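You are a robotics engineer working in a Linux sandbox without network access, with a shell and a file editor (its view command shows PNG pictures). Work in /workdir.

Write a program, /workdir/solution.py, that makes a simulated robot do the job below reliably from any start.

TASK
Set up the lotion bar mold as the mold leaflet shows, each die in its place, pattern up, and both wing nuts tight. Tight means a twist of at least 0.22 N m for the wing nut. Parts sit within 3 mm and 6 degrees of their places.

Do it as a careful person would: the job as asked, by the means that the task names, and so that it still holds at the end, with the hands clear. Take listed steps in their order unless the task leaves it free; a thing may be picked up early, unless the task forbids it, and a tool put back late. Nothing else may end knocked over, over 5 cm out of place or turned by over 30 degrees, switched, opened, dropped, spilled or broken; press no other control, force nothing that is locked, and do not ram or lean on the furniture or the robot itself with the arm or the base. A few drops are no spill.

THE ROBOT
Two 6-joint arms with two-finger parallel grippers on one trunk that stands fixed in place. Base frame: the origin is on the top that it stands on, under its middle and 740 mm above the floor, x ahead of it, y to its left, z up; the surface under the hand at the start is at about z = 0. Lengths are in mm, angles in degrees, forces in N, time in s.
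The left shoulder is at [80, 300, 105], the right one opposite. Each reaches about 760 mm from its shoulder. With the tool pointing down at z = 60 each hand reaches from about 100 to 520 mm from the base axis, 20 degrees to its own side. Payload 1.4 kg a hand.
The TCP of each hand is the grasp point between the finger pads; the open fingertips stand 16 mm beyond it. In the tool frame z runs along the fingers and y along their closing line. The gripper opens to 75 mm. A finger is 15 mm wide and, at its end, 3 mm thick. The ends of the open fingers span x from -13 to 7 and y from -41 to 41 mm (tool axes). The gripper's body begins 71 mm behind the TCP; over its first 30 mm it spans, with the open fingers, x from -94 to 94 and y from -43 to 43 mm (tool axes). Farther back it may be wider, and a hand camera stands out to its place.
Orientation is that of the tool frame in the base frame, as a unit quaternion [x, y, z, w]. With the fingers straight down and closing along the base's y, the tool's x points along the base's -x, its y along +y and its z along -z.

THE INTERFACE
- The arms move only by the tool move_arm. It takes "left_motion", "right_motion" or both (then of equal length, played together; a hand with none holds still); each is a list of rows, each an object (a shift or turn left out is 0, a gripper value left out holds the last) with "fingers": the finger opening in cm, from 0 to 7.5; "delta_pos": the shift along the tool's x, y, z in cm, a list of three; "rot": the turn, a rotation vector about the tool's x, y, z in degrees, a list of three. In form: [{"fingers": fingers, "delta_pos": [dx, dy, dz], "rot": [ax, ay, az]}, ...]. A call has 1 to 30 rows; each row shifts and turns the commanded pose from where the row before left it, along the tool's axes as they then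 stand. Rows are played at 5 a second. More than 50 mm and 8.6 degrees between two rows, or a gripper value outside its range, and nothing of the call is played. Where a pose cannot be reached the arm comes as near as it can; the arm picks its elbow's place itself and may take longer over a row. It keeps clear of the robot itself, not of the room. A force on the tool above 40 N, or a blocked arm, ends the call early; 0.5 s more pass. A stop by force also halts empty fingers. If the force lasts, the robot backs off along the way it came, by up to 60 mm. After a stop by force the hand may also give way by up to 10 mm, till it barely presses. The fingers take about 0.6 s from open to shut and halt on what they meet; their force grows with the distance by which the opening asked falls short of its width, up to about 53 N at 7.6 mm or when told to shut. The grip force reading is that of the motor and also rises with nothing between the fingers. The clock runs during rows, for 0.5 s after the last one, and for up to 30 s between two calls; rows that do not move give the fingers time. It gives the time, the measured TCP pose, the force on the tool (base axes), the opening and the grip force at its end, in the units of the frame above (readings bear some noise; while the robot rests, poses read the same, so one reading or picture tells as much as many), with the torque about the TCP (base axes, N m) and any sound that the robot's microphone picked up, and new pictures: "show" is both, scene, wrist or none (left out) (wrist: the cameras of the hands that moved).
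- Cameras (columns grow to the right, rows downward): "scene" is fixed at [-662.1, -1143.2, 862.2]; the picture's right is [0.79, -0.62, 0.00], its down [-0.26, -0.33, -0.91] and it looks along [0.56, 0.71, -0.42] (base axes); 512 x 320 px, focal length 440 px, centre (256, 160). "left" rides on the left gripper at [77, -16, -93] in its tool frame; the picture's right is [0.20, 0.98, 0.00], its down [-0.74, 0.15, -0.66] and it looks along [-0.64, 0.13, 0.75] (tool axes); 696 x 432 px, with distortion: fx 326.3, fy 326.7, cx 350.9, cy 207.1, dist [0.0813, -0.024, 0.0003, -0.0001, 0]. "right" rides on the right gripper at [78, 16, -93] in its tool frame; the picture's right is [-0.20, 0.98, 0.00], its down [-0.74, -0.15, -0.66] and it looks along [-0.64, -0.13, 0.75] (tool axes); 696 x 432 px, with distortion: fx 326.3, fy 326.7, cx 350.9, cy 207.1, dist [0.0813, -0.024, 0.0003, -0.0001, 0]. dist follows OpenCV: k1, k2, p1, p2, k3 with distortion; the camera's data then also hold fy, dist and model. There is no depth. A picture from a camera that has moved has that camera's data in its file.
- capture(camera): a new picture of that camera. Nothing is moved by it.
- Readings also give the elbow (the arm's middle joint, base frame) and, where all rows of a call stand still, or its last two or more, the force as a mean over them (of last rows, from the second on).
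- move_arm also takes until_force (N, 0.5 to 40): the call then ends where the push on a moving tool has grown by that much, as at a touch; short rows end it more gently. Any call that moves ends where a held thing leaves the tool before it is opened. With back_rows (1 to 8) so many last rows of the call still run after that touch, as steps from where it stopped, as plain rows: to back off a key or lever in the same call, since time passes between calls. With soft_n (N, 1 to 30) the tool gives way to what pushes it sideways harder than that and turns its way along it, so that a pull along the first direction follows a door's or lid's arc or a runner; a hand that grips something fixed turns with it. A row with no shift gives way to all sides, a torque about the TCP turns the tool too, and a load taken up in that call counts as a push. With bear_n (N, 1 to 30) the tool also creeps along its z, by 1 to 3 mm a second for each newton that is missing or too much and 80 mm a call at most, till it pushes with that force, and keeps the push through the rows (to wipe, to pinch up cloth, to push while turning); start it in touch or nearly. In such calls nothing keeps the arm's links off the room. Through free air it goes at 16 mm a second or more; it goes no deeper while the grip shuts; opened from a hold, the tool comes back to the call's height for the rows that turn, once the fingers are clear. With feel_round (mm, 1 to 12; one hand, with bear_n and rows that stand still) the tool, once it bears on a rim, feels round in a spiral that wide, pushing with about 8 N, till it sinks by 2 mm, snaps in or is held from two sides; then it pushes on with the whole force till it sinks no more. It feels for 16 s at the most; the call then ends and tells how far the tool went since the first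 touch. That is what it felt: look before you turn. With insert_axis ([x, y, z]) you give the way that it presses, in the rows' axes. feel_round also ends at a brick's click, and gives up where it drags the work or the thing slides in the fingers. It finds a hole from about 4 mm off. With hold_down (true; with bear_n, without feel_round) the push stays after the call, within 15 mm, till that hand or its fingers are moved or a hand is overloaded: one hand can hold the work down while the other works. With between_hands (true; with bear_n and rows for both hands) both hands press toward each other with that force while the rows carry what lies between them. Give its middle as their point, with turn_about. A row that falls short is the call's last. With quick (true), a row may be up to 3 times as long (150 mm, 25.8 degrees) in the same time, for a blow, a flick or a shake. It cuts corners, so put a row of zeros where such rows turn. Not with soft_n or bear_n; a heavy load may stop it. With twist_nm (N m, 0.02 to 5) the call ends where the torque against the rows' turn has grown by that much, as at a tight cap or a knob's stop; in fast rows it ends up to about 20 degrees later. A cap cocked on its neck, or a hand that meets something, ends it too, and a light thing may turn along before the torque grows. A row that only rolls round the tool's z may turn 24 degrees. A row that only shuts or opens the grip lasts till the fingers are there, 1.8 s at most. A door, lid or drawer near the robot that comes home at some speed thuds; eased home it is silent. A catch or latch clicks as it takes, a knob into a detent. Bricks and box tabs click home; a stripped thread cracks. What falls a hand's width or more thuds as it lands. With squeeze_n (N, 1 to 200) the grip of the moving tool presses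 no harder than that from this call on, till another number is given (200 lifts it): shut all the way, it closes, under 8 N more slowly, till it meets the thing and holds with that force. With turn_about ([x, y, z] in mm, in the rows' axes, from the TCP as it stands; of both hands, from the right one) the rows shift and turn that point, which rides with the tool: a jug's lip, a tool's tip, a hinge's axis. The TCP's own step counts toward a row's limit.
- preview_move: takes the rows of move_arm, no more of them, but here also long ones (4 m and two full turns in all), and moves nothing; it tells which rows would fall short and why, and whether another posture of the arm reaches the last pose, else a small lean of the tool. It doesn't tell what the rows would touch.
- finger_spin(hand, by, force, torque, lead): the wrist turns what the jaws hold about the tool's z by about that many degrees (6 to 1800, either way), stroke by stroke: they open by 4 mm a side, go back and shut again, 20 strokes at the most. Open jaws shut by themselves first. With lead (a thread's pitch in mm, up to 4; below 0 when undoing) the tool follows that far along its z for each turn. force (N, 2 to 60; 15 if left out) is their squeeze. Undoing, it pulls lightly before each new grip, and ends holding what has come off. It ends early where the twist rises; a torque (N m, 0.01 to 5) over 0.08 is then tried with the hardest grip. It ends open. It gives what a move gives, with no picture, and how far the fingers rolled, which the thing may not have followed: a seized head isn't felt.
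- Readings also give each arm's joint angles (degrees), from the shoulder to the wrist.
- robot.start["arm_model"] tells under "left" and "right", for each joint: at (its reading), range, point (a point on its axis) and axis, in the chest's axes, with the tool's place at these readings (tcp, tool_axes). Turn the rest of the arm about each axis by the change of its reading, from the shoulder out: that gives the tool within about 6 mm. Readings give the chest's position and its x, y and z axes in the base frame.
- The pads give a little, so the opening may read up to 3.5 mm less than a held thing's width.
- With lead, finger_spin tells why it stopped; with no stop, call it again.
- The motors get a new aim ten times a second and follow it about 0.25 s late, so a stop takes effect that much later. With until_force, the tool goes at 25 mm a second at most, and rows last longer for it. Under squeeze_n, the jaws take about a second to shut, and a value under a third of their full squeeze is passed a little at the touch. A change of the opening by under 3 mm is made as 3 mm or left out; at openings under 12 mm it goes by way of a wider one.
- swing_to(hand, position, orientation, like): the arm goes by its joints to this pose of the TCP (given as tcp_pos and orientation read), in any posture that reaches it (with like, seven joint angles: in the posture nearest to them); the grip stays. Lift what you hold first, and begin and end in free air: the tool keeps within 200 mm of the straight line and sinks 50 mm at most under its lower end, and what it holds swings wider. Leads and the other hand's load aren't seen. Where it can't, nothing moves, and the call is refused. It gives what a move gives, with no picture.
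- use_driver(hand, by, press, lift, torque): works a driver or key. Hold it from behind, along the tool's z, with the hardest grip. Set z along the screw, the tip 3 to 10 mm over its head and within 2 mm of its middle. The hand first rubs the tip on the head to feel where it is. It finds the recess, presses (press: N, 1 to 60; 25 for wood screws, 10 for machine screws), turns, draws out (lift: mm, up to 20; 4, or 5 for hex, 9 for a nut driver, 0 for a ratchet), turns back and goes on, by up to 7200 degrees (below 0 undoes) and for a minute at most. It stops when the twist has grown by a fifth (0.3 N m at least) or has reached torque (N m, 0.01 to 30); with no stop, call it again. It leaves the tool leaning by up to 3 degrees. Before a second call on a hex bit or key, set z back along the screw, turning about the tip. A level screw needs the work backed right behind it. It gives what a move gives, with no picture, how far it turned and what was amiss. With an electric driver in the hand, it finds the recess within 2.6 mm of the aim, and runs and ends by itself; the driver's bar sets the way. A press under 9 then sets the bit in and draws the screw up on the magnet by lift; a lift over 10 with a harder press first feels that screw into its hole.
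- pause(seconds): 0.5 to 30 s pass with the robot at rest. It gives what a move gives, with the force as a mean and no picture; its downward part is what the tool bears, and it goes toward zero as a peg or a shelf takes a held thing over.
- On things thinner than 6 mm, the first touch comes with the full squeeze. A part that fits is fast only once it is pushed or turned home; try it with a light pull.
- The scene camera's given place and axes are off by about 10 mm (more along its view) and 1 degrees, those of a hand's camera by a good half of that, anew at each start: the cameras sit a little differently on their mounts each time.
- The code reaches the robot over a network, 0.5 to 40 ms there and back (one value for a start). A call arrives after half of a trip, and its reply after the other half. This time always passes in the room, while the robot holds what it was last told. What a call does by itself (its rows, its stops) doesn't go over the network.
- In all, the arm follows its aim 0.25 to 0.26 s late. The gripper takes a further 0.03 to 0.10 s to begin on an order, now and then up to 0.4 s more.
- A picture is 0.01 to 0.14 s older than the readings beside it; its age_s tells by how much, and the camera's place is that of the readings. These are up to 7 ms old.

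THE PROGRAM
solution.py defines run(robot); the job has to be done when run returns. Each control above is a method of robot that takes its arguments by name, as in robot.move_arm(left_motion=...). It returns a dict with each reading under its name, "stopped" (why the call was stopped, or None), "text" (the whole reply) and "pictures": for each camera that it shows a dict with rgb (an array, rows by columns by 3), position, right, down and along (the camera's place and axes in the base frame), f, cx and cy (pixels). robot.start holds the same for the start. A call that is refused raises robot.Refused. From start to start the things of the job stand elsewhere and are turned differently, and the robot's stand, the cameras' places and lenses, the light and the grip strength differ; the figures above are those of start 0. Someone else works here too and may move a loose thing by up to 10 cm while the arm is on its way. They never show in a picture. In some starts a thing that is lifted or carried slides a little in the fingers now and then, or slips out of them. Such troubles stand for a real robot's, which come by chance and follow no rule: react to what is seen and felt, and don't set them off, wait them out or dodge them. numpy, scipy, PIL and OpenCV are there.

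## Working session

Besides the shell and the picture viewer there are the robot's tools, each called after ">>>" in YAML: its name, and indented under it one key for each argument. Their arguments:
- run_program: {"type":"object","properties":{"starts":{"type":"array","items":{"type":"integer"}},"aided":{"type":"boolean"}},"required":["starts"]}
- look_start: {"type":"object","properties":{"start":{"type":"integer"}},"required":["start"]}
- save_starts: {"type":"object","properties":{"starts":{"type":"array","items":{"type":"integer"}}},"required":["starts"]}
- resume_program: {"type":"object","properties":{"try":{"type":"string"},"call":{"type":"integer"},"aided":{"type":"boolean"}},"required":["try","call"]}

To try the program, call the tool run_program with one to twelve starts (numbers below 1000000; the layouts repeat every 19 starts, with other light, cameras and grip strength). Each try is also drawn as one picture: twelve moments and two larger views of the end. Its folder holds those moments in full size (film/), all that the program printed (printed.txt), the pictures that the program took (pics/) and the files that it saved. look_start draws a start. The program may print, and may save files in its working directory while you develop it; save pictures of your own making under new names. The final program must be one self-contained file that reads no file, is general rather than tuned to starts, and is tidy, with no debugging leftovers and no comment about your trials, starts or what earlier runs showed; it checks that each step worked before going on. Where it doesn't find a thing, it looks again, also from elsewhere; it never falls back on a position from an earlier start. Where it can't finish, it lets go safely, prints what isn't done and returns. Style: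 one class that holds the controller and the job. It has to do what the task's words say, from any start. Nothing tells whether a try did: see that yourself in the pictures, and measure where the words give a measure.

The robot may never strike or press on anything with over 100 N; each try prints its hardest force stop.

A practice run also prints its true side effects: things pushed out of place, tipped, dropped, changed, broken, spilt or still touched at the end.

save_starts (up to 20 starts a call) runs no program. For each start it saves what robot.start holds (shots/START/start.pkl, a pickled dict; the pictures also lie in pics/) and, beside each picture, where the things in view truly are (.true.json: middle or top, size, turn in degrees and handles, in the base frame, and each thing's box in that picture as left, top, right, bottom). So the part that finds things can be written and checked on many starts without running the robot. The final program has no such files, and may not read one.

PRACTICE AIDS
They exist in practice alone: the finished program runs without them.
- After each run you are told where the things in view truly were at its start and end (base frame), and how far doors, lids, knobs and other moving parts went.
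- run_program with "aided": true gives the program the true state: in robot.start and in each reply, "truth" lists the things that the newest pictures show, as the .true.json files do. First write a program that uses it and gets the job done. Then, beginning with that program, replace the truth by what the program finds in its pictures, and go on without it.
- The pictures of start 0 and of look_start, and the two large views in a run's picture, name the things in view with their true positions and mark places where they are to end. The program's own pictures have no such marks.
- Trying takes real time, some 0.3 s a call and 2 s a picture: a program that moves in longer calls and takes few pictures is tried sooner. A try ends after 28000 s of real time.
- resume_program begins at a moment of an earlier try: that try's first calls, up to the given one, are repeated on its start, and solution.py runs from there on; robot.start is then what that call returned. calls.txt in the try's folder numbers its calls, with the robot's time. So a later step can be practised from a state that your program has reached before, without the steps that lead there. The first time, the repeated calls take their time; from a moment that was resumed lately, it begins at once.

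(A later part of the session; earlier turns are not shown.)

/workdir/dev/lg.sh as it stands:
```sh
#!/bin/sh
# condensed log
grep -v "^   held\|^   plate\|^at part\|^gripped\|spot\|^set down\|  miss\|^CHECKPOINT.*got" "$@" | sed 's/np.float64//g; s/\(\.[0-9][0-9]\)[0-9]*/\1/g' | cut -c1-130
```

```bash
cd /workdir; for r in runs/040_*; do echo "## $r"; sed 's/np.float64//g; s/\(\.[0-9][0-9]\)[0-9]*/\1/g' $r/dev.txt | grep "STRAY\|TROUBLE\|LEANING\|Error" | cut -c1-100; done; dev/lg.sh runs/040_start22/dev.txt | awk '/===== wall/{n++} n>=2' | grep -v "^CHECK\|footprint" | head -60
```

```text
## runs/040_start19
LEANING 385
LEANING 395
LEANING 406
LEANING 416
TROUBLE 441 the wall does not sit in its place
LEANING 465
LEANING 476
LEANING 486
LEANING 496
TROUBLE 522 the wall does not sit in its place
LEANING 575
LEANING 585
LEANING 597
LEANING 608
TROUBLE 635 the wall does not sit in its place
## runs/040_start21
TROUBLE 262 the pink die does not sit in its place
## runs/040_start22
LEANING 352
LEANING 362
LEANING 374
LEANING 385
TROUBLE 408 the wall does not sit in its place
LEANING 432
LEANING 442
LEANING 454
LEANING 464
TROUBLE 489 the wall does not sit in its place
LEANING 544
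LEANING 555
LEANING 564
LEANING 574
TROUBLE 600 the wall does not sit in its place
LEANING 624
LEANING 633
LEANING 643
LEANING 655
TROUBLE 679 the wall does not sit in its place
LEANING 732
LEANING 744
LEANING 756
LEANING 768
TROUBLE 790 the wall does not sit in its place
LEANING 818
LEANING 826
LEANING 836
LEANING 845
TROUBLE 870 the wall does not sit in its place
## runs/040_start26
LEANING 313
LEANING 321
LEANING 333
## runs/040_start27
LEANING 636
## runs/040_start28
TROUBLE 477 the divider does not go into its place
## runs/040_start29
TROUBLE 99 the yellow die has slipped out of the right hand
LEANING 368
LEANING 380
LEANING 390
LEANING 402
TROUBLE 428 the wall does not sit in its place
LEANING 452
LEANING 462
LEANING 473
LEANING 485
TROUBLE 511 the wall does not sit in its place
LEANING 567
LEANING 577
LEANING 587
LEANING 598
TROUBLE 623 the wall does not sit in its place
LEANING 647
LEANING 657
LEANING 668
LEANING 679
TROUBLE 707 the wall does not sit in its place
LEANING 758
LEANING 767
LEANING 779
LEANING 790
TROUBLE 814 the wall does not sit in its place
LEANING 842
LEANING 854
LEANING 865
LEANING 875
TROUBLE 901 the wall does not sit in its place
## runs/040_start30
## runs/040_start31
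LEANING 312
LEANING 322
LEANING 334
LEANING 343
TROUBLE 367 the wall does not sit in its place
LEANING 391
LEANING 401
LEANING 412
LEANING 424
TROUBLE 448 the wall does not sit in its place
LEANING 503
LEANING 515
LEANING 527
LEANING 539
TROUBLE 564 the wall does not sit in its place
LEANING 588
LEANING 598
LEANING 609
LEANING 621
TROUBLE 646 the wall does not sit in its place
LEANING 700
LEANING 710
LEANING 722
LEANING 732
TROUBLE 759 the wall does not sit in its place
LEANING 783
LEANING 838
## runs/040_start32
LEANING 351
LEANING 361
LEANING 372
LEANING 382
TROUBLE 409 the wall does not sit in its place
===== wall
  trim [ 0.17  0.02  1.57 -0.14  0.32  0.08] 16.1 4.2 True
  tap [0 0] [ 0.55 -0.14  0.37  0.24  0.26 -0.27] 0.8 0.2
  slid [ 0.7   0.34  2.56  0.38 -1.78 -0.08] [0.9, 0.2, 1.7]
  home [ 0.92  0.25  0.9   0.63 -0.88 -0.21] [4.0, 3.3, 16.1] 4.0
   lean 0.94 -0.1
   lean 0.79 -11.0
LEANING 352
   lean 0.93 -0.1
   lean 0.84 -10.8
LEANING 362
   lean 0.92 -0.2
   lean 0.81 -10.9
LEANING 374
   lean 0.92 -0.1
   lean 0.82 -10.7
LEANING 385
  seated 0.59 0.87 [ 0.1   0.09 -0.52  0.01 -0.1  -0.22]
lowered 0.3 n 404 pos [257.71 149.28  55.11] lag [-0.02 -0.19  1.36  0.33  0.04  0.05] F [ 0.4 -0.6  0. ] M [ 0.01  0.   -0.01] ga
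grabbed n 406 pos [257.82 149.37  54.59] lag [-0.15 -0.21  1.88  0.12 -0.05  0.15] F [-1.   0.9  0.3] M [-0.05 -0.04 -0.01] gap 10
TROUBLE 408 the wall does not sit in its place
  trim [ 0.44 -0.05  1.97 -0.15  0.25  0.18] 12.6 4.0 True
  tap [0 0] [-0.25 -0.06  0.32 -0.27  0.34  0.12] 0.9 0.3
  slid [ 0.58  0.06  2.03 -0.1  -1.36  0.04] [2.0, -1.8, 1.5]
  home [ 0.69  0.26  1.16 -0.27 -0.78  0.11] [2.2, 1.3, 15.3] 3.8
   lean 0.95 -0.1
   lean 0.81 -10.6
LEANING 432
   lean 0.91 -0.1
   lean 0.82 -10.5
LEANING 442
   lean 0.93 -0.1
   lean 0.79 -10.6
LEANING 454
   lean 0.94 -0.1
   lean 0.82 -10.5
LEANING 464
  seated 0.6 0.87 [-0.01  0.1  -0.56  0.04 -0.04 -0.02]
lowered 0.8 n 485 pos [257.5  148.14  54.44] lag [-0.04 -0.52  1.73 -0.2  -0.19  0.03] F [-0.6  0.4  1.1] M [-0.01  0.02  0.  ] ga
grabbed n 487 pos [257.62 149.11  53.49] lag [-0.85  0.04  2.69 -0.28  0.26 -0.07] F [-1.5 -1.   0.6] M [0.08 0.01 0.  ] gap 10.4 
TROUBLE 489 the wall does not sit in its place
lowered 3.0 n 502 pos [178.09   9.71  42.6 ] lag [-0.17  0.7   3.06  0.33  0.    0.04] F [ 0.7 -2.1 11.5] M [-0.01 -0.18 -0.02] ga
  trim [ 0.29  0.04  1.58 -0.11  0.21  0.09] 11.9 4.3 True
  tap [0 0] [-0.89  0.33 -0.53  0.06  0.43  0.1 ] 0.2 -0.2
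  slid [ 0.68  0.21  1.89  0.16 -1.43  0.13] [-1.1, 1.6, 1.4]
  home [ 0.8  -0.16  0.59 -0.03 -0.69 -0.05] [4.0, 1.7, 15.4] 3.8
   lean 0.95 -0.1
   lean 0.81 -10.6
LEANING 544
   lean 0.93 -0.2
   lean 0.8 -10.4
LEANING 555
   lean 0.94 -0.2
   lean 0.79 -10.5
LEANING 564
   lean 0.95 -0.1
   lean 0.78 -10.5
LEANING 574
  seated 0.59 0.91 [ 0.08  0.05 -0.51  0.02 -0.08 -0.04]
lowered 0.5 n 596 pos [258.91 150.38  55.86] lag [ 0.19 -0.09  1.7  -0.05 -0.05 -0.  ] F [0.9 0.8 1.4] M [0.   0.06 0.01] gap 25.2
```

```bash
cd /workdir && ls && wc -l src/*.py && cat src/e_job.py
```

```text
build.sh
dev
g.png
g2.png
pics
runs
shots
solution.py
src
src_bak5
src_bak6
src_bak7
start0
  168 src/a_geo.py
  138 src/b_cam.py
  368 src/c_fit.py
  347 src/d_ctl.py
  584 src/e_job.py
  115 src/f_nut.py
   64 src/g_run.py
    4 src/z_end.py
 1788 total

    # ------------------------------------------------------------ the plate

    def built(self):
        """The things on the plate, as (model, pose)."""
        return [(STUDS, self.plate)] + [(model, self.plate @ seat) for model, seat in self.placed]

    def in_hand(self, hand, view):
        """What the hand holds, as a list of (model, pose) at the time of the view."""
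        if not self.held[hand]:
            return []
        model, grip = self.held[hand]
        return [(model, view.camera @ inv(self.mount[hand]) @ grip)]

    def follow_plate(self, view):
        """Fits the plate near where it was, or else the frame that hides it. Tells whether it is there."""
        held = self.in_hand(LEFT, view)
        marks = [(without(view, self.built() + held), PLATE, np.eye(4), 0)]
        for seat in [seat for model, seat in self.placed if model is FRAME]:
            marks.append((without(view, [thing for thing in self.built() if thing[0] in (STUDS, NUT)] + held), FRAME_OUTLINE, seat, 0.45))
        for (slack, reaches), (shown, model, seat, colourless) in product(((5, [8, 4]), (15, [32, 24, 16, 8, 4])), marks):
            fitted = fit(shown, model, level(self.plate, PLATE_TOP) @ seat, [slack, slack, 0.7, 0.3, 0.3, 3],
                         reaches + [3, 2, 2], colourless=colourless)
            say('   plate', round(fitted.quality, 2), round(fitted.across, 2), round(fitted.seen, 2), log_pose(inv(self.plate @ seat) @ fitted.pose), model.name)
            if fitted.quality > 0.75 and fitted.across > 0.6 and fitted.seen > 0.04:
                self.plate = fitted.pose @ inv(seat)
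                return True
        return False

    def find_plate(self):
        """Looks at the whole plate from above, wherever it has got to."""
        last = self.plate
        azimuth, radius = bearing(LEFT, last)
        for turn, shift in [(0, -20), (0, -60), (15, -20), (-15, -20), (0, 30), (0, -110)]:
            self.travel(LEFT, self.leaned(LEFT, polar_pose(LEFT, azimuth + turn, max(radius + shift, 160), 150, 4)))
            view = self.look(LEFT)
            bare = without(view, self.in_hand(LEFT, view))
            guesses = [turned_like(settle_fit(bare, PLATE_OUTLINE, guess, LYING).pose, last)
                       for _, guess in detect(bare, PLATE, PLATE_TOP, last[:2, 3] - 130, last[:2, 3] + 130)]
            for self.plate in guesses + [last]:
                if self.follow_plate(view):
                    return
        raise RuntimeError('the plate is not to be found')

    def awkwardness(self, plate):
        """How far the plate is from lying across the left arm, in its easy reach and out of the right arm's way."""
        azimuth, radius = bearing(LEFT, plate)
        return (max(0, abs(wrap(yaw_of(plate) - azimuth - 90, 180)) - 6) + max(0, radius - 315, 250 - radius) / 2.5
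                + 2 * max(0, -38 - azimuth) + max(0, 55 - self.off_plate(plate, [HANDOVER])) / 3)

    @staticmethod
    def off_plate(plate, points):
        """How far the nearest of the points is from the plate's outline."""
        return norm(np.maximum(abs(apply(inv(plate), points)) - PLATE.corners.max(0), 0)[:, :2], axis=1).min()

    def plan_drag(self):
        """The best straight drag by one stud, as tool poses. The plate trails like a cart on a pole."""
        height = max([0] + [seat[2, 3] + model.height for model, seat in self.placed]) + 20
        plans = []
        for side, heading in product((0, 180), range(-110, 111, 10)):
            stud = level(self.plate, PLATE_TOP) @ pose(yaw=side) @ pose(STUD_X)
            step, path = (stud @ pose(yaw=heading))[:2, 0] * 10, [stud]
            for count in range(1, 21):
                swerve = np.degrees((path[-1][:2, 1] @ step) / POLE)
                path.append(pose(*step) @ path[-1] @ pose(yaw=swerve))
                plate = path[-1] @ pose(-STUD_X)
                if self.room_at(apply(plate, PLATE_OUTLINE.points[::4])).min() < min(3 * count, 12):
                    break
                crowding = max(0, 100 - self.off_plate(plate, [HANDOVER])) / 5
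                plans.append((self.awkwardness(plate) + crowding + 0.1 * count, path[:]))
        for _, path in sorted(plans, key=lambda plan: plan[0]):
            for roll in sorted(range(0, 360, 30), key=lambda roll: abs(self.joints_for(LEFT, path[len(path) // 2] @ pose(yaw=roll) @ DOWN)[5])):
                poses = [T @ pose(0, 0, height, roll) @ DOWN for T in path]
                if all(self.reaches(LEFT, T, 6) for T in (poses[0], poses[-1], poses[len(path) // 2])):
                    return poses
                break
        raise RuntimeError('there is no room to move the plate')

    def set_plate(self):
        """Drags the plate by its studs till the left arm can do every step on it."""
        for drags in range(8):
            if self.awkwardness(self.plate) < (20 if self.placed else max(9, 3 * drags)):
                return
            poses, before = self.plan_drag(), self.plate
            self.travel(LEFT, self.leaned(LEFT, pose(z=PLATE_TOP + STUD_HEIGHT + 25 - poses[0][2, 3]) @ poses[0]), 50)
            if self.follow_plate(self.look(LEFT)) and apart(self.plate, before) < 8 and self.straight(LEFT, poses[0], step=15):
                self.set_fingers(LEFT, 0)
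                if self.gap(LEFT) > 3:
                    self.straight(LEFT, *poses[1:], step=8)
                    state(self, LEFT, poses[-1], 'dragged')
                    for _ in range(2):
                        lag = poses[-1][:3, 3] - self.tool(LEFT)[:3, 3]
                        self.straight(LEFT, pose(*0.6 * lag) @ self.aimed(LEFT), step=5)
                        state(self, LEFT, poses[-1], 'dragged')
                    self.plate = level(poses[-1] @ inv(poses[0]) @ before, PLATE_TOP)
                    self.relax(LEFT)
                self.set_fingers(LEFT, 50)
            say('planned', self.plate[:3, 3], yaw_of(self.plate), self.awkwardness(self.plate))
            self.find_plate()
            say('found', self.plate[:3, 3], yaw_of(self.plate), self.awkwardness(self.plate))
        raise RuntimeError('the plate cannot be brought within reach')

    # ------------------------------------------------------------ fetching parts

    @staticmethod
    def rest_height(view, model, T):
        """The height of what a loose part stands on: the table, or else its tray."""
        turn = np.arange(36) * np.pi / 18
        ring = apply(level(T, 0), np.c_[np.cos(turn), np.sin(turn), 0 * turn] * (abs(model.corners).max(0) + 10))
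        pixels = project(view, apply(inv(view.camera), ring))
        if sample(membership(view, 'table') * view.clear, pixels).sum() > 0.45 * sample(view.clear, pixels).sum():
            return 0.0
        return RAIL_TOP if model is FRAME else TRAY_TOP

    def spot(self, hand, view, model, region=WORKSPACE):
        """The poses of the loose parts of this kind that stand upright in the view."""
        view = without(view, self.built() + [(PLATE, self.plate)])
        poses = []
        for rough in self.candidates(view, model, RAIL_TOP if model is FRAME else TRAY_TOP / 2, region):
            guess = level(rough.pose, self.rest_height(view, model, rough.pose))
            fitted = fit(view, model, guess, [8, 8, 1, 0.5, 0.5, 5], [4, 3, 2], start=rough.pose)
            say('   spot', model.name, round(fitted.quality, 2), round(fitted.seen, 2), rough.pose[:3, 3], fitted.pose[:3, 3], round(yaw_of(fitted.pose), 1))
            if fitted.quality > 0.68 and not (model.kind == 'die' and shows_pocket(view, fitted.pose)):
                poses.append(level(fitted.pose, guess[2, 3]))
        return poses

    def search(self, model):
        """Looks for a loose part from lookout after lookout, the last good one first. None if it only lies astray."""
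        for turn in 0, 15, -15:
            for hand in (LEFT, RIGHT) if model in (WALL, FRAME) else (RIGHT, LEFT):
                self.park(OTHER[hand])
                for lookout in self.lookouts[hand]:
                    self.travel(hand, self.leaned(hand, polar_pose(hand, lookout[0] + turn, *lookout[1:])), OPEN)
                    view = self.look(hand)
                    poses = self.spot(hand, view, model)
                    if poses:
                        self.lookouts[hand].sort(key=lambda other: other != lookout)
                        return min(poses, key=lambda T: bearing(hand, T)[1])
                    if model.kind in RESTS and self.lost is None:
                        self.lost = next(iter(blobs_on_table(self.sift(hand, view, model)[0], model.colour)), None)
            if self.lost is not None:
                return None
        raise RuntimeError(f'no {model.name} is to be found')

    def is_clear(self, T, gap, margin=4, others=()):
        """Whether a gripper at this pose keeps off the robot's post, the mold and other things."""
        points = apply(T, gripper_points(gap))
        for model, place in self.built() + [(PLATE, self.plate), *others]:
            local = apply(inv(place), points)
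            for solid in model.solids:
                low, high = solid.corners.min(0) - [margin, margin, 99], solid.corners.max(0) + [margin, margin, margin / 4]
                if ((local > low) & (local < high)).all(1).any():
                    return False
        return norm(points[:, :2], axis=1).min() > POST_RADIUS

    def plan_grip(self, hand, model, T, seat=None):
        """The tool's pose in the part's frame for taking it at T, and for the seat if one is given."""
        height, turn, shift, _, opening = GRIPS[model.kind]
        steepest = 30 if seat is None or model is FRAME else 0 if model is WALL else 12
        for pitch in sorted(range(-steepest, steepest + 1, 6), key=abs):
            options = []
            for flip in (0, 180):
                grip = pose(0, 0, height, turn + flip) @ DOWN @ pose(shift) @ tilt(y=pitch)
                margin = min(joint_margin(self.joints_for(hand, pose(z=z) @ T @ grip)) for z in (0, 25))
                if seat is not None:
                    margin = min(margin, max(joint_margin(self.joints_for(hand, way @ grip)) for way in self.ways(model, seat)))
                options.append((margin, grip))
            for margin, grip in sorted(options, key=lambda option: -option[0]):
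                if margin > 4 and self.is_clear(T @ grip, opening):
                    return grip
        return None

    def ways(self, model, seat, lift=0):
        """The poses that a part may have at its seat, `lift` above it."""
        return [self.plate @ seat @ pose(z=lift, yaw=turn) for turn in range(0, 360, model.period)]

    def refit_held(self, hand, view, fresh=False):
        """Fits the held part in the tool frame. Tells whether it is there.

        In a fresh grip it may be off to any side; later it can only slide down or pivot between the pads.
        """
        model, grip = self.held[hand]
        pads = view.camera @ inv(self.mount[hand]) @ PADS
        spread = [1.5, 0.4, 0.8, 0.5, 1, 0.7] if fresh else [0.3, 0.3, 1.5, 0.4, 1.5, 0.5]

        def slid(x, z, pitch):
            return fit(view, altered(model, lowest=model.lowest if fresh else -1), pads @ exp_pose([x, 0, z, 0, pitch, 0]) @ inv(PADS) @ grip,
                       spread, [4, 3, 2, 2], colourless=0.45, axes=inv(grip) @ PADS, around=self.built())

        best = still = slid(0, 0, 0)
        if still.usable < 15:
            return False
        if still.across < 0.6 or still.quality < 0.7:
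            slides = product((0, -2.5, 2.5, -5, 5), [0], (0, -4, 4)) if fresh else product([0], (0, 2.5, -2.5, 5, 8), (0, -4, 4))
            for slide in sorted(slides, key=norm)[1:]:
                other = slid(*slide)
                if other.hits >= still.hits and other.quality + other.across > best.quality + best.across + 0.08:
                    best = other
                if best.quality > 0.92 and best.across > 0.85:
                    break
            say('   held sought')
        say('   held', 'fresh' * fresh, round(best.quality, 2), round(best.across, 2), log_pose(inv(pads) @ best.pose @ inv(grip) @ PADS), self.gap(hand))
        if best.quality > 0.6:
            self.held[hand] = model, PADS @ inv(pads) @ best.pose
        return best.quality > 0.6

    def pick(self, hand, model, T, seat=None):
        """Takes the part that was seen at T. Tells whether the hand now holds it."""
        width, opening = GRIPS[model.kind][3:]
        self.park(OTHER[hand])
        for _ in range(4):
            grip = self.plan_grip(hand, model, T, seat)
            if grip is None:
                return False
            above = self.leaned(hand, pose(z=model.height + 35 - grip[2, 3]) @ T @ grip)
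            self.travel(hand, above, OPEN)
            poses = self.spot(hand, self.look(hand), model, (T[:2, 3] - 120, T[:2, 3] + 120))
            if not poses:
                return False
            seen = min(poses, key=lambda other: apart(other, T))
            if model.period == 180:
                seen = turned_like(seen, T)
            moved, T = apart(seen, T) > 8 or abs(wrap(yaw_of(seen) - yaw_of(T))) > 6, seen
            if not moved:
                break
        else:
            return False
        self.straight(hand, pose(z=model.height + 21 - grip[2, 3]) @ T @ grip, step=10, fingers=opening)
        self.straight(hand, T @ grip, step=10)
        self.settle(hand, T @ grip, 0.7)
        state(self, hand, T @ grip, 'at part')
        self.set_fingers(hand, 0)
        state(self, hand, T @ grip, 'gripped')
        if abs(self.gap(hand) - width) < 3:
            self.held[hand] = model, inv(grip)
            self.refit_held(hand, self.look(hand), fresh=True)
            self.straight(hand, pose(z=22) @ T @ grip, step=8)
            if self.refit_held(hand, self.look(hand)):
                return True
            self.straight(hand, T @ grip, step=8)
        self.release(hand, opening)
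        return False

    def release(self, hand, opening):
        """Opens the fingers and draws them off what they held."""
        self.held[hand] = None
        self.set_fingers(hand, opening)
        self.straight(hand, self.aimed(hand) @ pose(z=-26), step=10)

    def free_spot(self, hand, model, grip, rest, handy):
        """A `handy` pose on bare table, lying as `rest` does, at which a hand can set a part down, or None."""
        spine = [[x, 0, 0] for x in np.linspace(-1, 1, 7) * max(model.radius - 35, 0)]
        options = []
        for x, y, turn in product(range(120, 440, 15), range(-100, 121 if hand == RIGHT else 500, 15), (0, 20, -20, 40, -40, 70, -70, 100, -100)):
            T = pose(x, y, 0, bearing(hand, pose(x, y))[0] + turn - yaw_of(rest @ grip @ DOWN)) @ rest
< truncated lines 279-359 >
..., roll), model) for roll in (-75, 0, 75)))
        T = locate(views, model, place, [rest[0] for rest in RESTS[model.kind]])
        return pattern_up(views, T) if T is not None and model.kind == 'die' else T, sum(others, [])

    def tumbles(self, hand, model, T, others=()):
        """Ways to grip a part at T and to lay it down again, the best first.

        Each is (turns still needed, grip, width, how it will lie). To turn it, the tool comes in tipped one way
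        about the line of the grip, and leaves it tipped the other way.
        """
        now, floor, options = self.rest_of(model, T), apply(T, model.corners)[:, 2].min(), []
        thick = 0 if model is NUT else ((model.corners - model.middle) @ now[0]).max()
        for (axis, height, width), sign, rest, pitch in product(HANDLES[model.kind], (1, -1), RESTS[model.kind], PITCHES):
            across, (up, turns, early), turning = T[:3, :3] @ axis * sign, rest, rest is not now
            if abs(across[2]) > 0.6 or abs(axis @ up) > 0.1 or turning and turns >= now[1]:
                continue
            side = np.cross(Z, across) / norm(across[:2])
            grip = np.eye(4)
            grip[:3, :3] = np.c_[side, across, np.cross(side, across)] @ tilt(y=-pitch)[:3, :3]
            tall = turning * ((model.corners - model.middle) @ up).max()
            spot = apply(T, height * Z + OFF_CENTRE[model.kind] * tall * up)
            grip[:3, 3] = spot - 11 * grip[:3, 2]
            lean = np.degrees(np.arctan2(*(T[:3, :3] @ up @ grip[:3, [0, 2]] * [1, -1])))
            early = np.clip(lean, -early, early) * turning
            lie = np.eye(4)
            lie[:3, :3] = (DOWN @ tilt(y=lean - early))[:3, :3] @ grip[:3, :3].T @ T[:3, :3]
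            lie[:3, 3] = -lie[:3, :3] @ model.middle * [1, 1, 0] - (model.corners @ lie[2, :3]).min() * Z
            tip = apply(grip, FINGER_SOLIDS[0])[:, 2].min()
            deepest = max(floor + 0.5, spot[2] - 7)
            for depth in np.arange(deepest, max(spot[2] + thick * (not turning) - 4, deepest + 1), 3):
                target = pose(z=depth - tip) @ grip
                if (self.reaches(hand, target, 4) and self.has_room(hand, target)
                        and apply(lie @ inv(T) @ target, gripper_points(OPEN))[:, 2].min() > 0
                        and self.is_clear(target, width + 12, 1.5, others)):
                    cost = max(abs(pitch), abs(lean - early)) + 60 * abs(across[2]) + 2 * (depth - deepest + tall)
                    options.append((turns, cost, inv(T) @ target, width, lie))
                    break
        return [(turns, *rest) for turns, _, *rest in sorted(options, key=lambda option: option[:2])]

    def grab(self, hand, model, T, grip, width):
        """Takes a part that lies anyhow, with the fingertips down on what it lies on. Tells whether it is held."""
        target = T @ grip
        self.travel(hand, self.leaned(hand, pose(z=45) @ target), min(width + 14, OPEN))
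        self.lower(hand, target, 2)
        self.set_fingers(hand, 0)
        state(self, hand, target, 'grabbed')
        if abs(self.gap(hand) - width) > 3.5:
            self.release(hand, min(width + 14, OPEN))
            return False
        self.held[hand] = model, inv(pose(z=max(target[2, 3] - self.tool(hand)[2, 3], 0)) @ self.tool(hand)) @ T
        self.straight(hand, pose(z=45) @ self.aimed(hand), step=6)
        self.refit_held(hand, self.look(hand), fresh=True)
        return True

    def turn_over(self, hand, model, T, others):
        """Moves a fallen part to bare table, turned a step nearer to upright if that can be done. Tells where it is."""
        for turns, grip, width, lie in self.tumbles(hand, model, T, others)[:8]:
            handy = partial(self.is_nearer, model, turns)
            if self.free_spot(hand, model, grip, lie, handy) is not None:
                say('  tumble', turns, (T @ grip)[2, :3], (lie @ grip)[2, :3], lie[2, :3], width)
                return self.set_down(hand, lie, handy, grip) if self.grab(hand, model, T, grip, width) else T
        raise RuntimeError(f'the {model.name} lies where no hand can grip it')

    def recover(self, model):
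        """Looks where a part was lost and stands it up again. Gives its pose, or None if it is not there."""
        for _ in range(10):
            place, self.lost = self.lost, None
            hand = LEFT if bearing(LEFT, place)[1] < max(410, bearing(RIGHT, place)[1]) else RIGHT
            self.park(OTHER[hand])
            for roll in 0, 70, -70:
                view, loose = self.sift(hand, self.view_from_above(hand, place, 170, roll), model)
                fallen = blobs_on_table(view, model.colour) if model.kind in RESTS else []
                seen = [(T, True) for other, T in loose if other is model] + [(T, False) for T in fallen]
                T, upright = min(seen, key=lambda thing: apart(thing[0], place), default=(None, True))
                if T is not None and apart(T, place) < 160:
                    break
            if upright:
                return T
            if apart(T, place) > 80:
                self.lost = T
                continue
            T, others = self.examine(hand, model, T)
            if T is None:
                return None
            say('STRAY', self.robot.n, hand, apply(T, model.middle), T[2, :3], [t for t in truths(self, model.kind) if t[2]])
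            self.lost = self.turn_over(hand, model, T, others)
        raise RuntimeError(f'the {model.name} cannot be stood up again')

    def is_nearer(self, model, turns, T):
        """Whether the left hand can go on with a part that is laid down at T."""
        if not turns:
            return self.plan_grip(LEFT, model, level(T, 0)) is not None
        up = T[:3, :3] @ self.rest_of(model, T)[0]
        fallen = pose(*T[:3, 3]) @ exp_pose([0, 0, 0, *np.degrees(np.cross(up, Z))]) @ pose(*-T[:3, 3]) @ T
        fallen[2, 3] -= apply(fallen, model.corners)[:, 2].min()
        return any(option[0] < turns for option in self.tumbles(LEFT, model, fallen))

    # ------------------------------------------------------------ fitting parts

    def measure(self, seat, trim=np.eye(4)):
        """Where the held part is from its seat, in the plate's axes, and whether the camera showed the plate."""
        view = self.look(LEFT)
        self.refit_held(LEFT, view)
        sure = self.follow_plate(view)
        held = self.in_hand(LEFT, view)[0][1] @ trim
        return log_pose(inv(self.plate @ pose(*seat[:3, 3])) @ held @ pose(yaw=-yaw_of(seat))), sure

    def corrected(self, aim, change):
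        """An aim that moves the held part by `change` more, in the plate's axes and about its own origin."""
        origin = pose(*(aim @ self.held[LEFT][1])[:3, 3], yaw_of(self.plate))
        return origin @ exp_pose(change) @ inv(origin) @ aim

    def line_up(self, seat, hover):
        """Brings the held part to `hover` from its seat. Gives the seat, turned as the part is."""
        for attempt in range(3):
            if attempt:
                self.find_plate()
            model, grip = self.held[LEFT]
            way = max(self.ways(model, seat), key=lambda T: joint_margin(self.joints_for(LEFT, T @ inv(grip))))
            if not self.reaches(LEFT, way @ inv(grip), 0):
                break
            seat = inv(self.plate) @ way
            self.travel(LEFT, self.leaned(LEFT, self.plate @ pose(*hover) @ pose(z=18) @ seat @ inv(grip)))
            for _ in range(2):
                miss, sure = self.measure(seat)
                say('  miss', miss, sure)
                if not sure:
                    break
                self.straight(LEFT, self.corrected(self.aimed(LEFT), [*hover, 0, 0, 0] - miss), step=6)
            else:
                return seat
        raise RuntimeError(f'the {model.name} cannot be brought over its place')

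    def touch_rim(self, seat, rim):
        """Rests the held part on the rim beside its seat. That tells its distance better than the camera does.

        Gives the step from the part's pose as it is seen to its true one.
        """
        model, hover, free = self.held[LEFT][0], self.aimed(LEFT), self.lag(LEFT)
        self.straight(LEFT, pose(z=-9) @ hover, step=3)
        view = self.look(LEFT)
        self.refit_held(LEFT, view)
        sure = self.follow_plate(view) and self.lag(LEFT) > free + 2
        seen = self.in_hand(LEFT, view)[0][1]
        resting = self.plate @ level(inv(self.plate) @ seen, seat[2, 3] + rim)
        trim = inv(seen) @ fit(view, altered(model, lowest=-1), resting, [4, 4, 0.02, 1, 12 / model.radius, 2], [6, 4, 3, 2],
                               colourless=0.45, around=self.built()).pose
        say('  trim', log_pose(trim), self.reply['left_contact_force'][2], round(self.lag(LEFT) - free, 1), sure)
        self.straight(LEFT, pose(z=4) @ hover, pose(z=1) @ hover, step=6)
        return trim if sure and norm(trim[:3, 3]) < 7 else np.eye(4)

    def tap_in(self, seat, goal, trim):
        """Taps the held part on a ledge, aiming at a goal that lies below it, till it passes. Gives its miss."""
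        model = self.held[LEFT][0]
        aim = self.corrected(self.aimed(LEFT), goal - self.measure(seat, trim)[0])
        depth = (aim @ self.held[LEFT][1])[2, 3]
        underside = apply(pose(yaw=yaw_of(seat)), model.corners * [1, 1, 0])
        wanted = apply(exp_pose(goal), underside)[:, 2]
        leading = underside[wanted < wanted.min() + 1]
        for dx, dy in TAPS:
            self.straight(LEFT, pose(z=9) @ aim, aim, step=3)
            miss = self.measure(seat, trim)[0]
            left = apply(exp_pose(miss), leading)[:, 2].max() - wanted.min()
            say('  tap', np.array([dx, dy]), miss - goal, round(left, 1), self.reply['left_contact_force'][2])
            if left < TAP_DEPTH - 2:
                return miss
            self.straight(LEFT, pose(z=9) @ aim)
            aim = self.corrected(aim, (goal + [dx, dy, 0, 0, 0, 0] - miss) * [0.8, 0.8, 0, 0.6, 0.6, 0.8])
            aim[2, 3] += depth - (aim @ self.held[LEFT][1])[2, 3]
        raise RuntimeError(f'the {model.name} does not go into its place')

    def insert(self, model, seat, ledges, aside):
        """Takes the held part past the ledges over its seat, pushes it home and lets go. Gives the seat and the grip."""
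        seat = self.line_up(seat, (*aside, ledges[0] + 3))
        free = self.lag(LEFT)
        trim = self.touch_rim(seat, ledges[0]) if any(aside) else np.eye(4)
        # A wall goes in with the end under the camera first, and is slid against the end of its groove.
        near = np.sign(self.tool(LEFT)[:3, 0] @ self.plate[:3, 0])
        slant = np.array([-4 * near, 0, 4.9, 0, 3 * near, 0]) * (model is WALL)
        for ledge in ledges:
            miss = self.tap_in(seat, slant + [0, 0, ledge - TAP_DEPTH, 0, 0, 0], trim)
        if model is WALL:
            slid = self.corrected(self.aimed(LEFT), [3.5 * near - miss[0], 0, 0, 0, 0, 0])
            self.straight(LEFT, slid, self.corrected(slid, -slant * [0, 0, 1, 0, 1, 0]), step=1.5)
            miss = self.measure(seat, trim)[0]
            say('  slid', miss, self.reply['left_contact_force'])
        for push in (miss[2] + 3, 6, 9):
            self.straight(LEFT, pose(z=self.lag(LEFT) - free - push) @ self.aimed(LEFT), step=5)
            miss = self.measure(seat, trim)[0]
            say('  home', miss, self.reply['left_contact_force'], round(self.lag(LEFT) - free, 1))
            if miss[2] < 1.5:
                break
        if miss[2] > min(ledges[-1] / 2, 5):
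            raise RuntimeError(f'the {model.name} sticks on its way in')
        self.ease_off(LEFT, free)
        grip = inv(self.held[LEFT][1])
        self.release(LEFT, GRIPS[model.kind].width + 8)
        return seat, grip

    def wall_lean(self, view, seat):
        """The side to which a wall leans in its groove, along its own y: -1, 1 or else 0."""
        wall = self.plate @ seat
        best = max((fit(view, top_face(WALL), wall @ tilt(x=angle), [1, 1, 1, 2, 0.3, 0.5], [6, 4, 3, 2])
                    for angle in (0, 6, 11, -6, -11)), key=lambda result: result.quality)
        off = apply(inv(wall) @ best.pose, [0, 0, WALL.height])[1]
        say('   lean', round(best.quality, 2), round(off, 1))
        return np.sign(off) if best.quality > 0.65 and abs(off) > 4 else 0

    def stand_wall_up(self, seat, side):
        """Nudges a leaning wall upright with the shut fingers."""
        pushes = [[way @ pose(0, side * y, WALL.height + 8, turn) @ DOWN for y in (23, 8)]
                  for way in self.ways(WALL, seat) for turn in (0, 180)]
        start, end = max(pushes, key=lambda push: joint_margin(self.joints_for(LEFT, push[0])))
        self.travel(LEFT, pose(z=15) @ start, 0)
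        self.settle(LEFT, pose(z=15) @ start, 0.7)
        there = pose(z=-15) @ self.aimed(LEFT)
        self.straight(LEFT, there, end @ inv(start) @ there, there, step=3)

    def is_seated(self, model, seat):
        """Looks whether the part that was just let go of sits in its place, and sets right any wall that leans."""
        station, things = self.aimed(LEFT), self.placed + [(model, seat)]
        walls = [place for other, place in things if other is WALL and model in (WALL, DIVIDER)]
        self.set_fingers(LEFT, OPEN)
        for _ in range(4):
            view = self.look(LEFT)
            self.follow_plate(without(view, [(model, self.plate @ seat)]))
            leaning = [(wall, side) for wall in walls if (side := self.wall_lean(view, wall))]
            if not leaning:
                break
            say('LEANING', self.robot.n)
            self.stand_wall_up(*leaning[0])
            self.travel(LEFT, station, OPEN)
        fitted = fit(view, top_face(model), self.plate @ seat, [1, 1, 3, 1, 1, 1], [12, 8, 4, 3, 2, 2])
        miss = log_pose(inv(self.plate @ seat) @ fitted.pose)
        say('  seated', round(fitted.quality, 2), round(fitted.seen, 2), miss)
        return not leaning and fitted.quality > 0.5 and self.is_home(model, miss)

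    @staticmethod
    def is_home(model, miss):
        """Whether a part with this miss from its seat is down in it."""
        return norm(miss[:2]) < 2.5 and apply(exp_pose(miss), model.corners * [1, 1, 0])[:, 2].max() < 3

    def steps(self, colours):
        """The parts in the leaflet's order: model, seat, heights of the ledges over it, and where the rim is felt."""
        return ([(DIES[colour], pose(x), [BOSS_HEIGHT], (0, 3)) for colour, x in zip(colours, BOSS_X)]
                + [(WALL, pose(0, side * GROOVE_Y, -GROOVE_DEPTH, 90 + 90 * side), [GROOVE_DEPTH], (0, 3 * side)) for side in (-1, 1)]
                + [(DIVIDER, pose(x, yaw=90), [DIVIDER.height], (-6 * np.sign(x), 0)) for x in SLOT_X]
                + [(FRAME, pose(z=DIVIDER.height), [STUD_HEIGHT - DIVIDER.height, FRAME.height], (0, 0))]
                + [(NUT, pose(x, 0, THREAD_TOP, 90), [STUD_HEIGHT - THREAD_TOP], (0, 0)) for x in (-STUD_X, STUD_X)])
```

```bash
cd /workdir && cat dev/rp.py dev/hook.py dev/tr.py dev/ch.py dev/x1.py build.sh
```

```text
import glob,os
os.chdir('/workdir/dev')
exec(''.join(open(f).read() for f in sorted(glob.glob('/workdir/src/[a-y]_*.py')))+open('hook.py').read())
from dv import *
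def snaps(run):
    out=[]
    with open(f'/workdir/runs/{run}/snap.pk','rb') as f:
        while True:
            try: out.append(_U(f).load())
            except EOFError: return out
_L={}
def replay(run,s):
    n,h,d=s
    if run not in _L: _L.clear(); _L[run]={x['n']:x for x in logs(run) if x['call']=='capture'}
    job=MoldJob.__new__(MoldJob); vars(job).update(d); job.held=dict(job.held); job.lost=None; upgrade(job); rep=dec(_L[run][n])
    job.robot=SimpleNamespace(capture=lambda camera:rep,n=n,truth=rep.get('truth',[])); return job,h,job.look(h)
def show(v,fits=(),sc=1,models=(),g=.42):
    im=cv2.resize((255*np.clip(v.light,0,1)**g).astype(np.uint8),None,fx=sc,fy=sc,interpolation=cv2.INTER_CUBIC)
    def dot(a,c):
        x,y=np.round((a+.5)*sc-.5).astype(int)
        if x>=0 and y>=0: im[y:y+2,x:x+2]=c
    for m,T in models:
        S=inv(v.camera)@T
        for a in project(v,apply(S,outline(m,inv(S)[:3,3])[0])): dot(a,(255,0,255))
    for f in fits:
        if hasattr(f,'dbg'):
            for a,s,e in zip(*f.dbg): dot(a,(0,0,255) if s<=0 else (0,255,0) if abs(e)<.5 else (255,255,0) if abs(e)<1 else (255,0,0))
    return im
def crop(im,v,T,sc,w,h,at=(0,0,0)):
    u=(project(v,apply(inv(v.camera)@T,at))*sc).astype(int); return cv2.copyMakeBorder(im,h,h,w,w,0)[u[1]:u[1]+2*h,u[0]:u[0]+2*w]
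FITS=[]
_fit=fit
def fit(*a,**k):
    r=_fit(*a,**k); FITS.append(r); return r
def load(p):
    job=MoldJob.__new__(MoldJob); job.lost=None; vars(job).update(_U(open(glob.glob('/workdir/runs/'+p)[0],'rb')).load()[1]); upgrade(job); return job

# ======== dev hooks
import pickle as _pk, time as _time
class Tap:
    """logs every call and reply"""
    def __init__(s, robot):
        s._r = robot; s.start = robot.start; s.Refused = robot.Refused; s.n = 0; s.tag = ''; s.extra = None; s.truth = []
        s.f = open('log.pk', 'wb'); s.put('start', {}, robot.start)
    def put(s, name, kw, rep):
        d = {k: v for k, v in rep.items() if k not in ('pictures', 'arm_model')}
        d['pictures'] = {c: {**p, 'rgb': cv2.imencode('.png', p['rgb'])[1]} for c, p in rep.get('pictures', {}).items() if c != 'scene'}
        d.update(call=name, kw=kw, n=s.n, tag=s.tag); _pk.dump(d, s.f); s.f.flush()
    def __getattr__(s, name):
        def f(**kw):
            rep = getattr(s._r, name)(**kw); s.n += 1; s.truth = rep.get('truth', getattr(s, 'truth', []) if 'truth' in vars(s) else []); s.put(name, kw, rep); return rep
        return f

import glob as _glob, os as _os, traceback as _tb
np.set_printoptions(suppress=True, linewidth=200, precision=2)
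_LOG = open('dev.txt', 'a') if _os.path.basename(_os.getcwd()) not in ('dev', 'workdir', 'src') else None
def say(*a):
    print(*a, file=_LOG, flush=True)
def _models():
    return {m.name: m for m in [PLATE, WALL, FRAME, DIVIDER, NUT, STUDS, *DIES.values()]}
class _P(_pk.Pickler):
    def persistent_id(s, o):
        return o.name if isinstance(o, SimpleNamespace) and hasattr(o, 'solids') else None
class _U(_pk.Unpickler):
    def persistent_load(s, n): return _models()[n]
def checkpoint(job, name, keep_views=True):
    d = {k: v for k, v in vars(job).items() if k not in ('robot', 'reply')}
    for h in d['surveys']:
        for v in d['surveys'][h]: v.members = {}
    if not keep_views: d['surveys'] = {h: [] for h in d['surveys']}
    _P(open(f'ck_{job.robot.n}_{name}.pkl', 'wb')).dump((job.robot.n, d)); say('CHECKPOINT', job.robot.n, name, 't', job.reply['time'])
def upgrade(job):
    job.errors = {h: e if len(e) == 19 else np.insert(e, 8, [0, 0]) for h, e in job.errors.items()}
def restore(robot, path):
    job = MoldJob.__new__(MoldJob); job.robot = robot; robot.n, d = _U(open(_glob.glob('/workdir/runs/' + path)[0], 'rb')).load(); job.lost = None; vars(job).update(d); upgrade(job)
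    job.reply = robot.pause(seconds=0.5)
    for h in job.aim:
        d = log_pose(inv(job.aim[h]) @ read_tool(job.reply, h))
        if norm(d[3:]) > 3 or norm(d[:3]) > 8: job.aim[h] = read_tool(job.reply, h); say('aim reset', h, d)
    return job
def truths(job, name):
    return [(t['centre'], t['yaw'], t['tilt'], t['foot_top_z']) for t in job.robot.truth if name in t['name']]
def state(job, h, T=None, note=''):
    r = job.reply; t = job.tool(h)
    say(note, 'n', job.robot.n, 'pos', t[:3, 3], 'lag', (log_pose(inv(T) @ t) if T is not None else log_pose(inv(job.aimed(h)) @ t)), 'F', np.array(r[h + '_contact_force']), 'M', np.array(r[h + '_ft_torque']), 'gap', r[h + '_finger_gap'], r[h + '_grip_force'], r['stopped'] or '')
def guarded(f):
    def run(robot):
        try: f(Tap(robot))
        except Exception: say(_tb.format_exc()); print('FAILED')
    return run
def draw(view, things, name, sc=2, crop=None):
    im = cv2.resize((255 * np.clip(view.light, 0, 1) ** .42).astype(np.uint8), None, fx=sc, fy=sc, interpolation=cv2.INTER_CUBIC)
    for m, T in things:
        S = inv(view.camera) @ T
        for a in project(view, apply(S, outline(m, inv(S)[:3, 3], True)[0])):
            x, y = np.round((a + .5) * sc - .5).astype(int)
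            if x >= 0 and y >= 0: im[y:y + 2, x:x + 2] = (255, 0, 255)
    cv2.imwrite(name + '.png', im[::-1, ::-1, ::-1])
_look = MoldJob.look
def _snap_look(job, hand):
    view = _look(job, hand); view.n = job.robot.n
    if _LOG:
        d = {k: v for k, v in vars(job).items() if k in ('held', 'plate', 'placed', 'errors', 'mount', 'cast', 'nominal', 'aim')}
        d['reply'] = {k: v for k, v in job.reply.items() if k not in ('pictures', 'arm_model')}
        with open('snap.pk', 'ab') as f: _P(f).dump((job.robot.n, hand, d))
    return view
MoldJob.look = _snap_look
# truth trace: tr.py run name n0 n1
from rp import *
run,name,a,b=sys.argv[1],sys.argv[2],int(sys.argv[3]),int(sys.argv[4]); last=None;P=None
for d in logs(run):
    for t in d.get('truth',[]):
        if t['name']=='mold plate': P=pose(*t['centre'][:2],17,t['yaw']); pt=t['tilt']
    if a<=d['n']<=b and d['call']!='capture':
        h='right' if 'right_motion' in d['kw'] else 'left'
        ts=[(apply(inv(P),t['centre']).round(1).tolist(),wrap(t['yaw']-yaw_of(P)).round(),t['tilt'],t['foot_top_z']) for t in d.get('truth',[]) if name in t['name'] and norm(np.subtract(t['centre'],d[h+'_tcp_pos']))<float(sys.argv[5] if len(sys.argv)>5 else 130)]
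        print(d['n'],h[0],d[h+'_tcp_pos'],'F',d[h+'_contact_force'],'g',d[h+'_finger_gap'],'P',P[:2,3],round(yaw_of(P)),str(ts).replace('np.float64',''),(d['stopped'] or '')[-60:] and 'STOP')
# ch.py run : when placed parts change in the plate's frame (truth); final verdict
from rp import *
for run in sys.argv[1:]:
    P=None; last={}; fin={}
    for d in logs(run):
        tr=d.get('truth',[]); P=None
        for t in tr:
            if t['name']=='mold plate': P=pose(*t['centre'][:2],17,t['yaw'])
        if P is None: continue
        for t in tr:
            c=apply(inv(P),t['centre'])
            if 'wall' in t['name'] and 'tray' not in t['name'] and abs(c[0])<30 and abs(c[1])<45 and c[2]<21:
                k=np.sign(c[1]); s=(round(abs(c[1]),1),t['tilt'])
                if k not in last or abs(last[k][0]-s[0])>1.4 or abs(last[k][1]-s[1])>1.5: print(run,d['n'],'wall',k,c.round(1),'tilt',t['tilt'],t['foot_top_z']); last[k]=s
@guarded
def run(robot):
    MoldJob(robot).run()
#!/bin/sh
cd /workdir; if [ -n "$1" ]; then cat src/[a-y]_*.py dev/hook.py "$@" > solution.py; else cat src/[a-z]_*.py > solution.py; fi; python3 -c "import solution"
```

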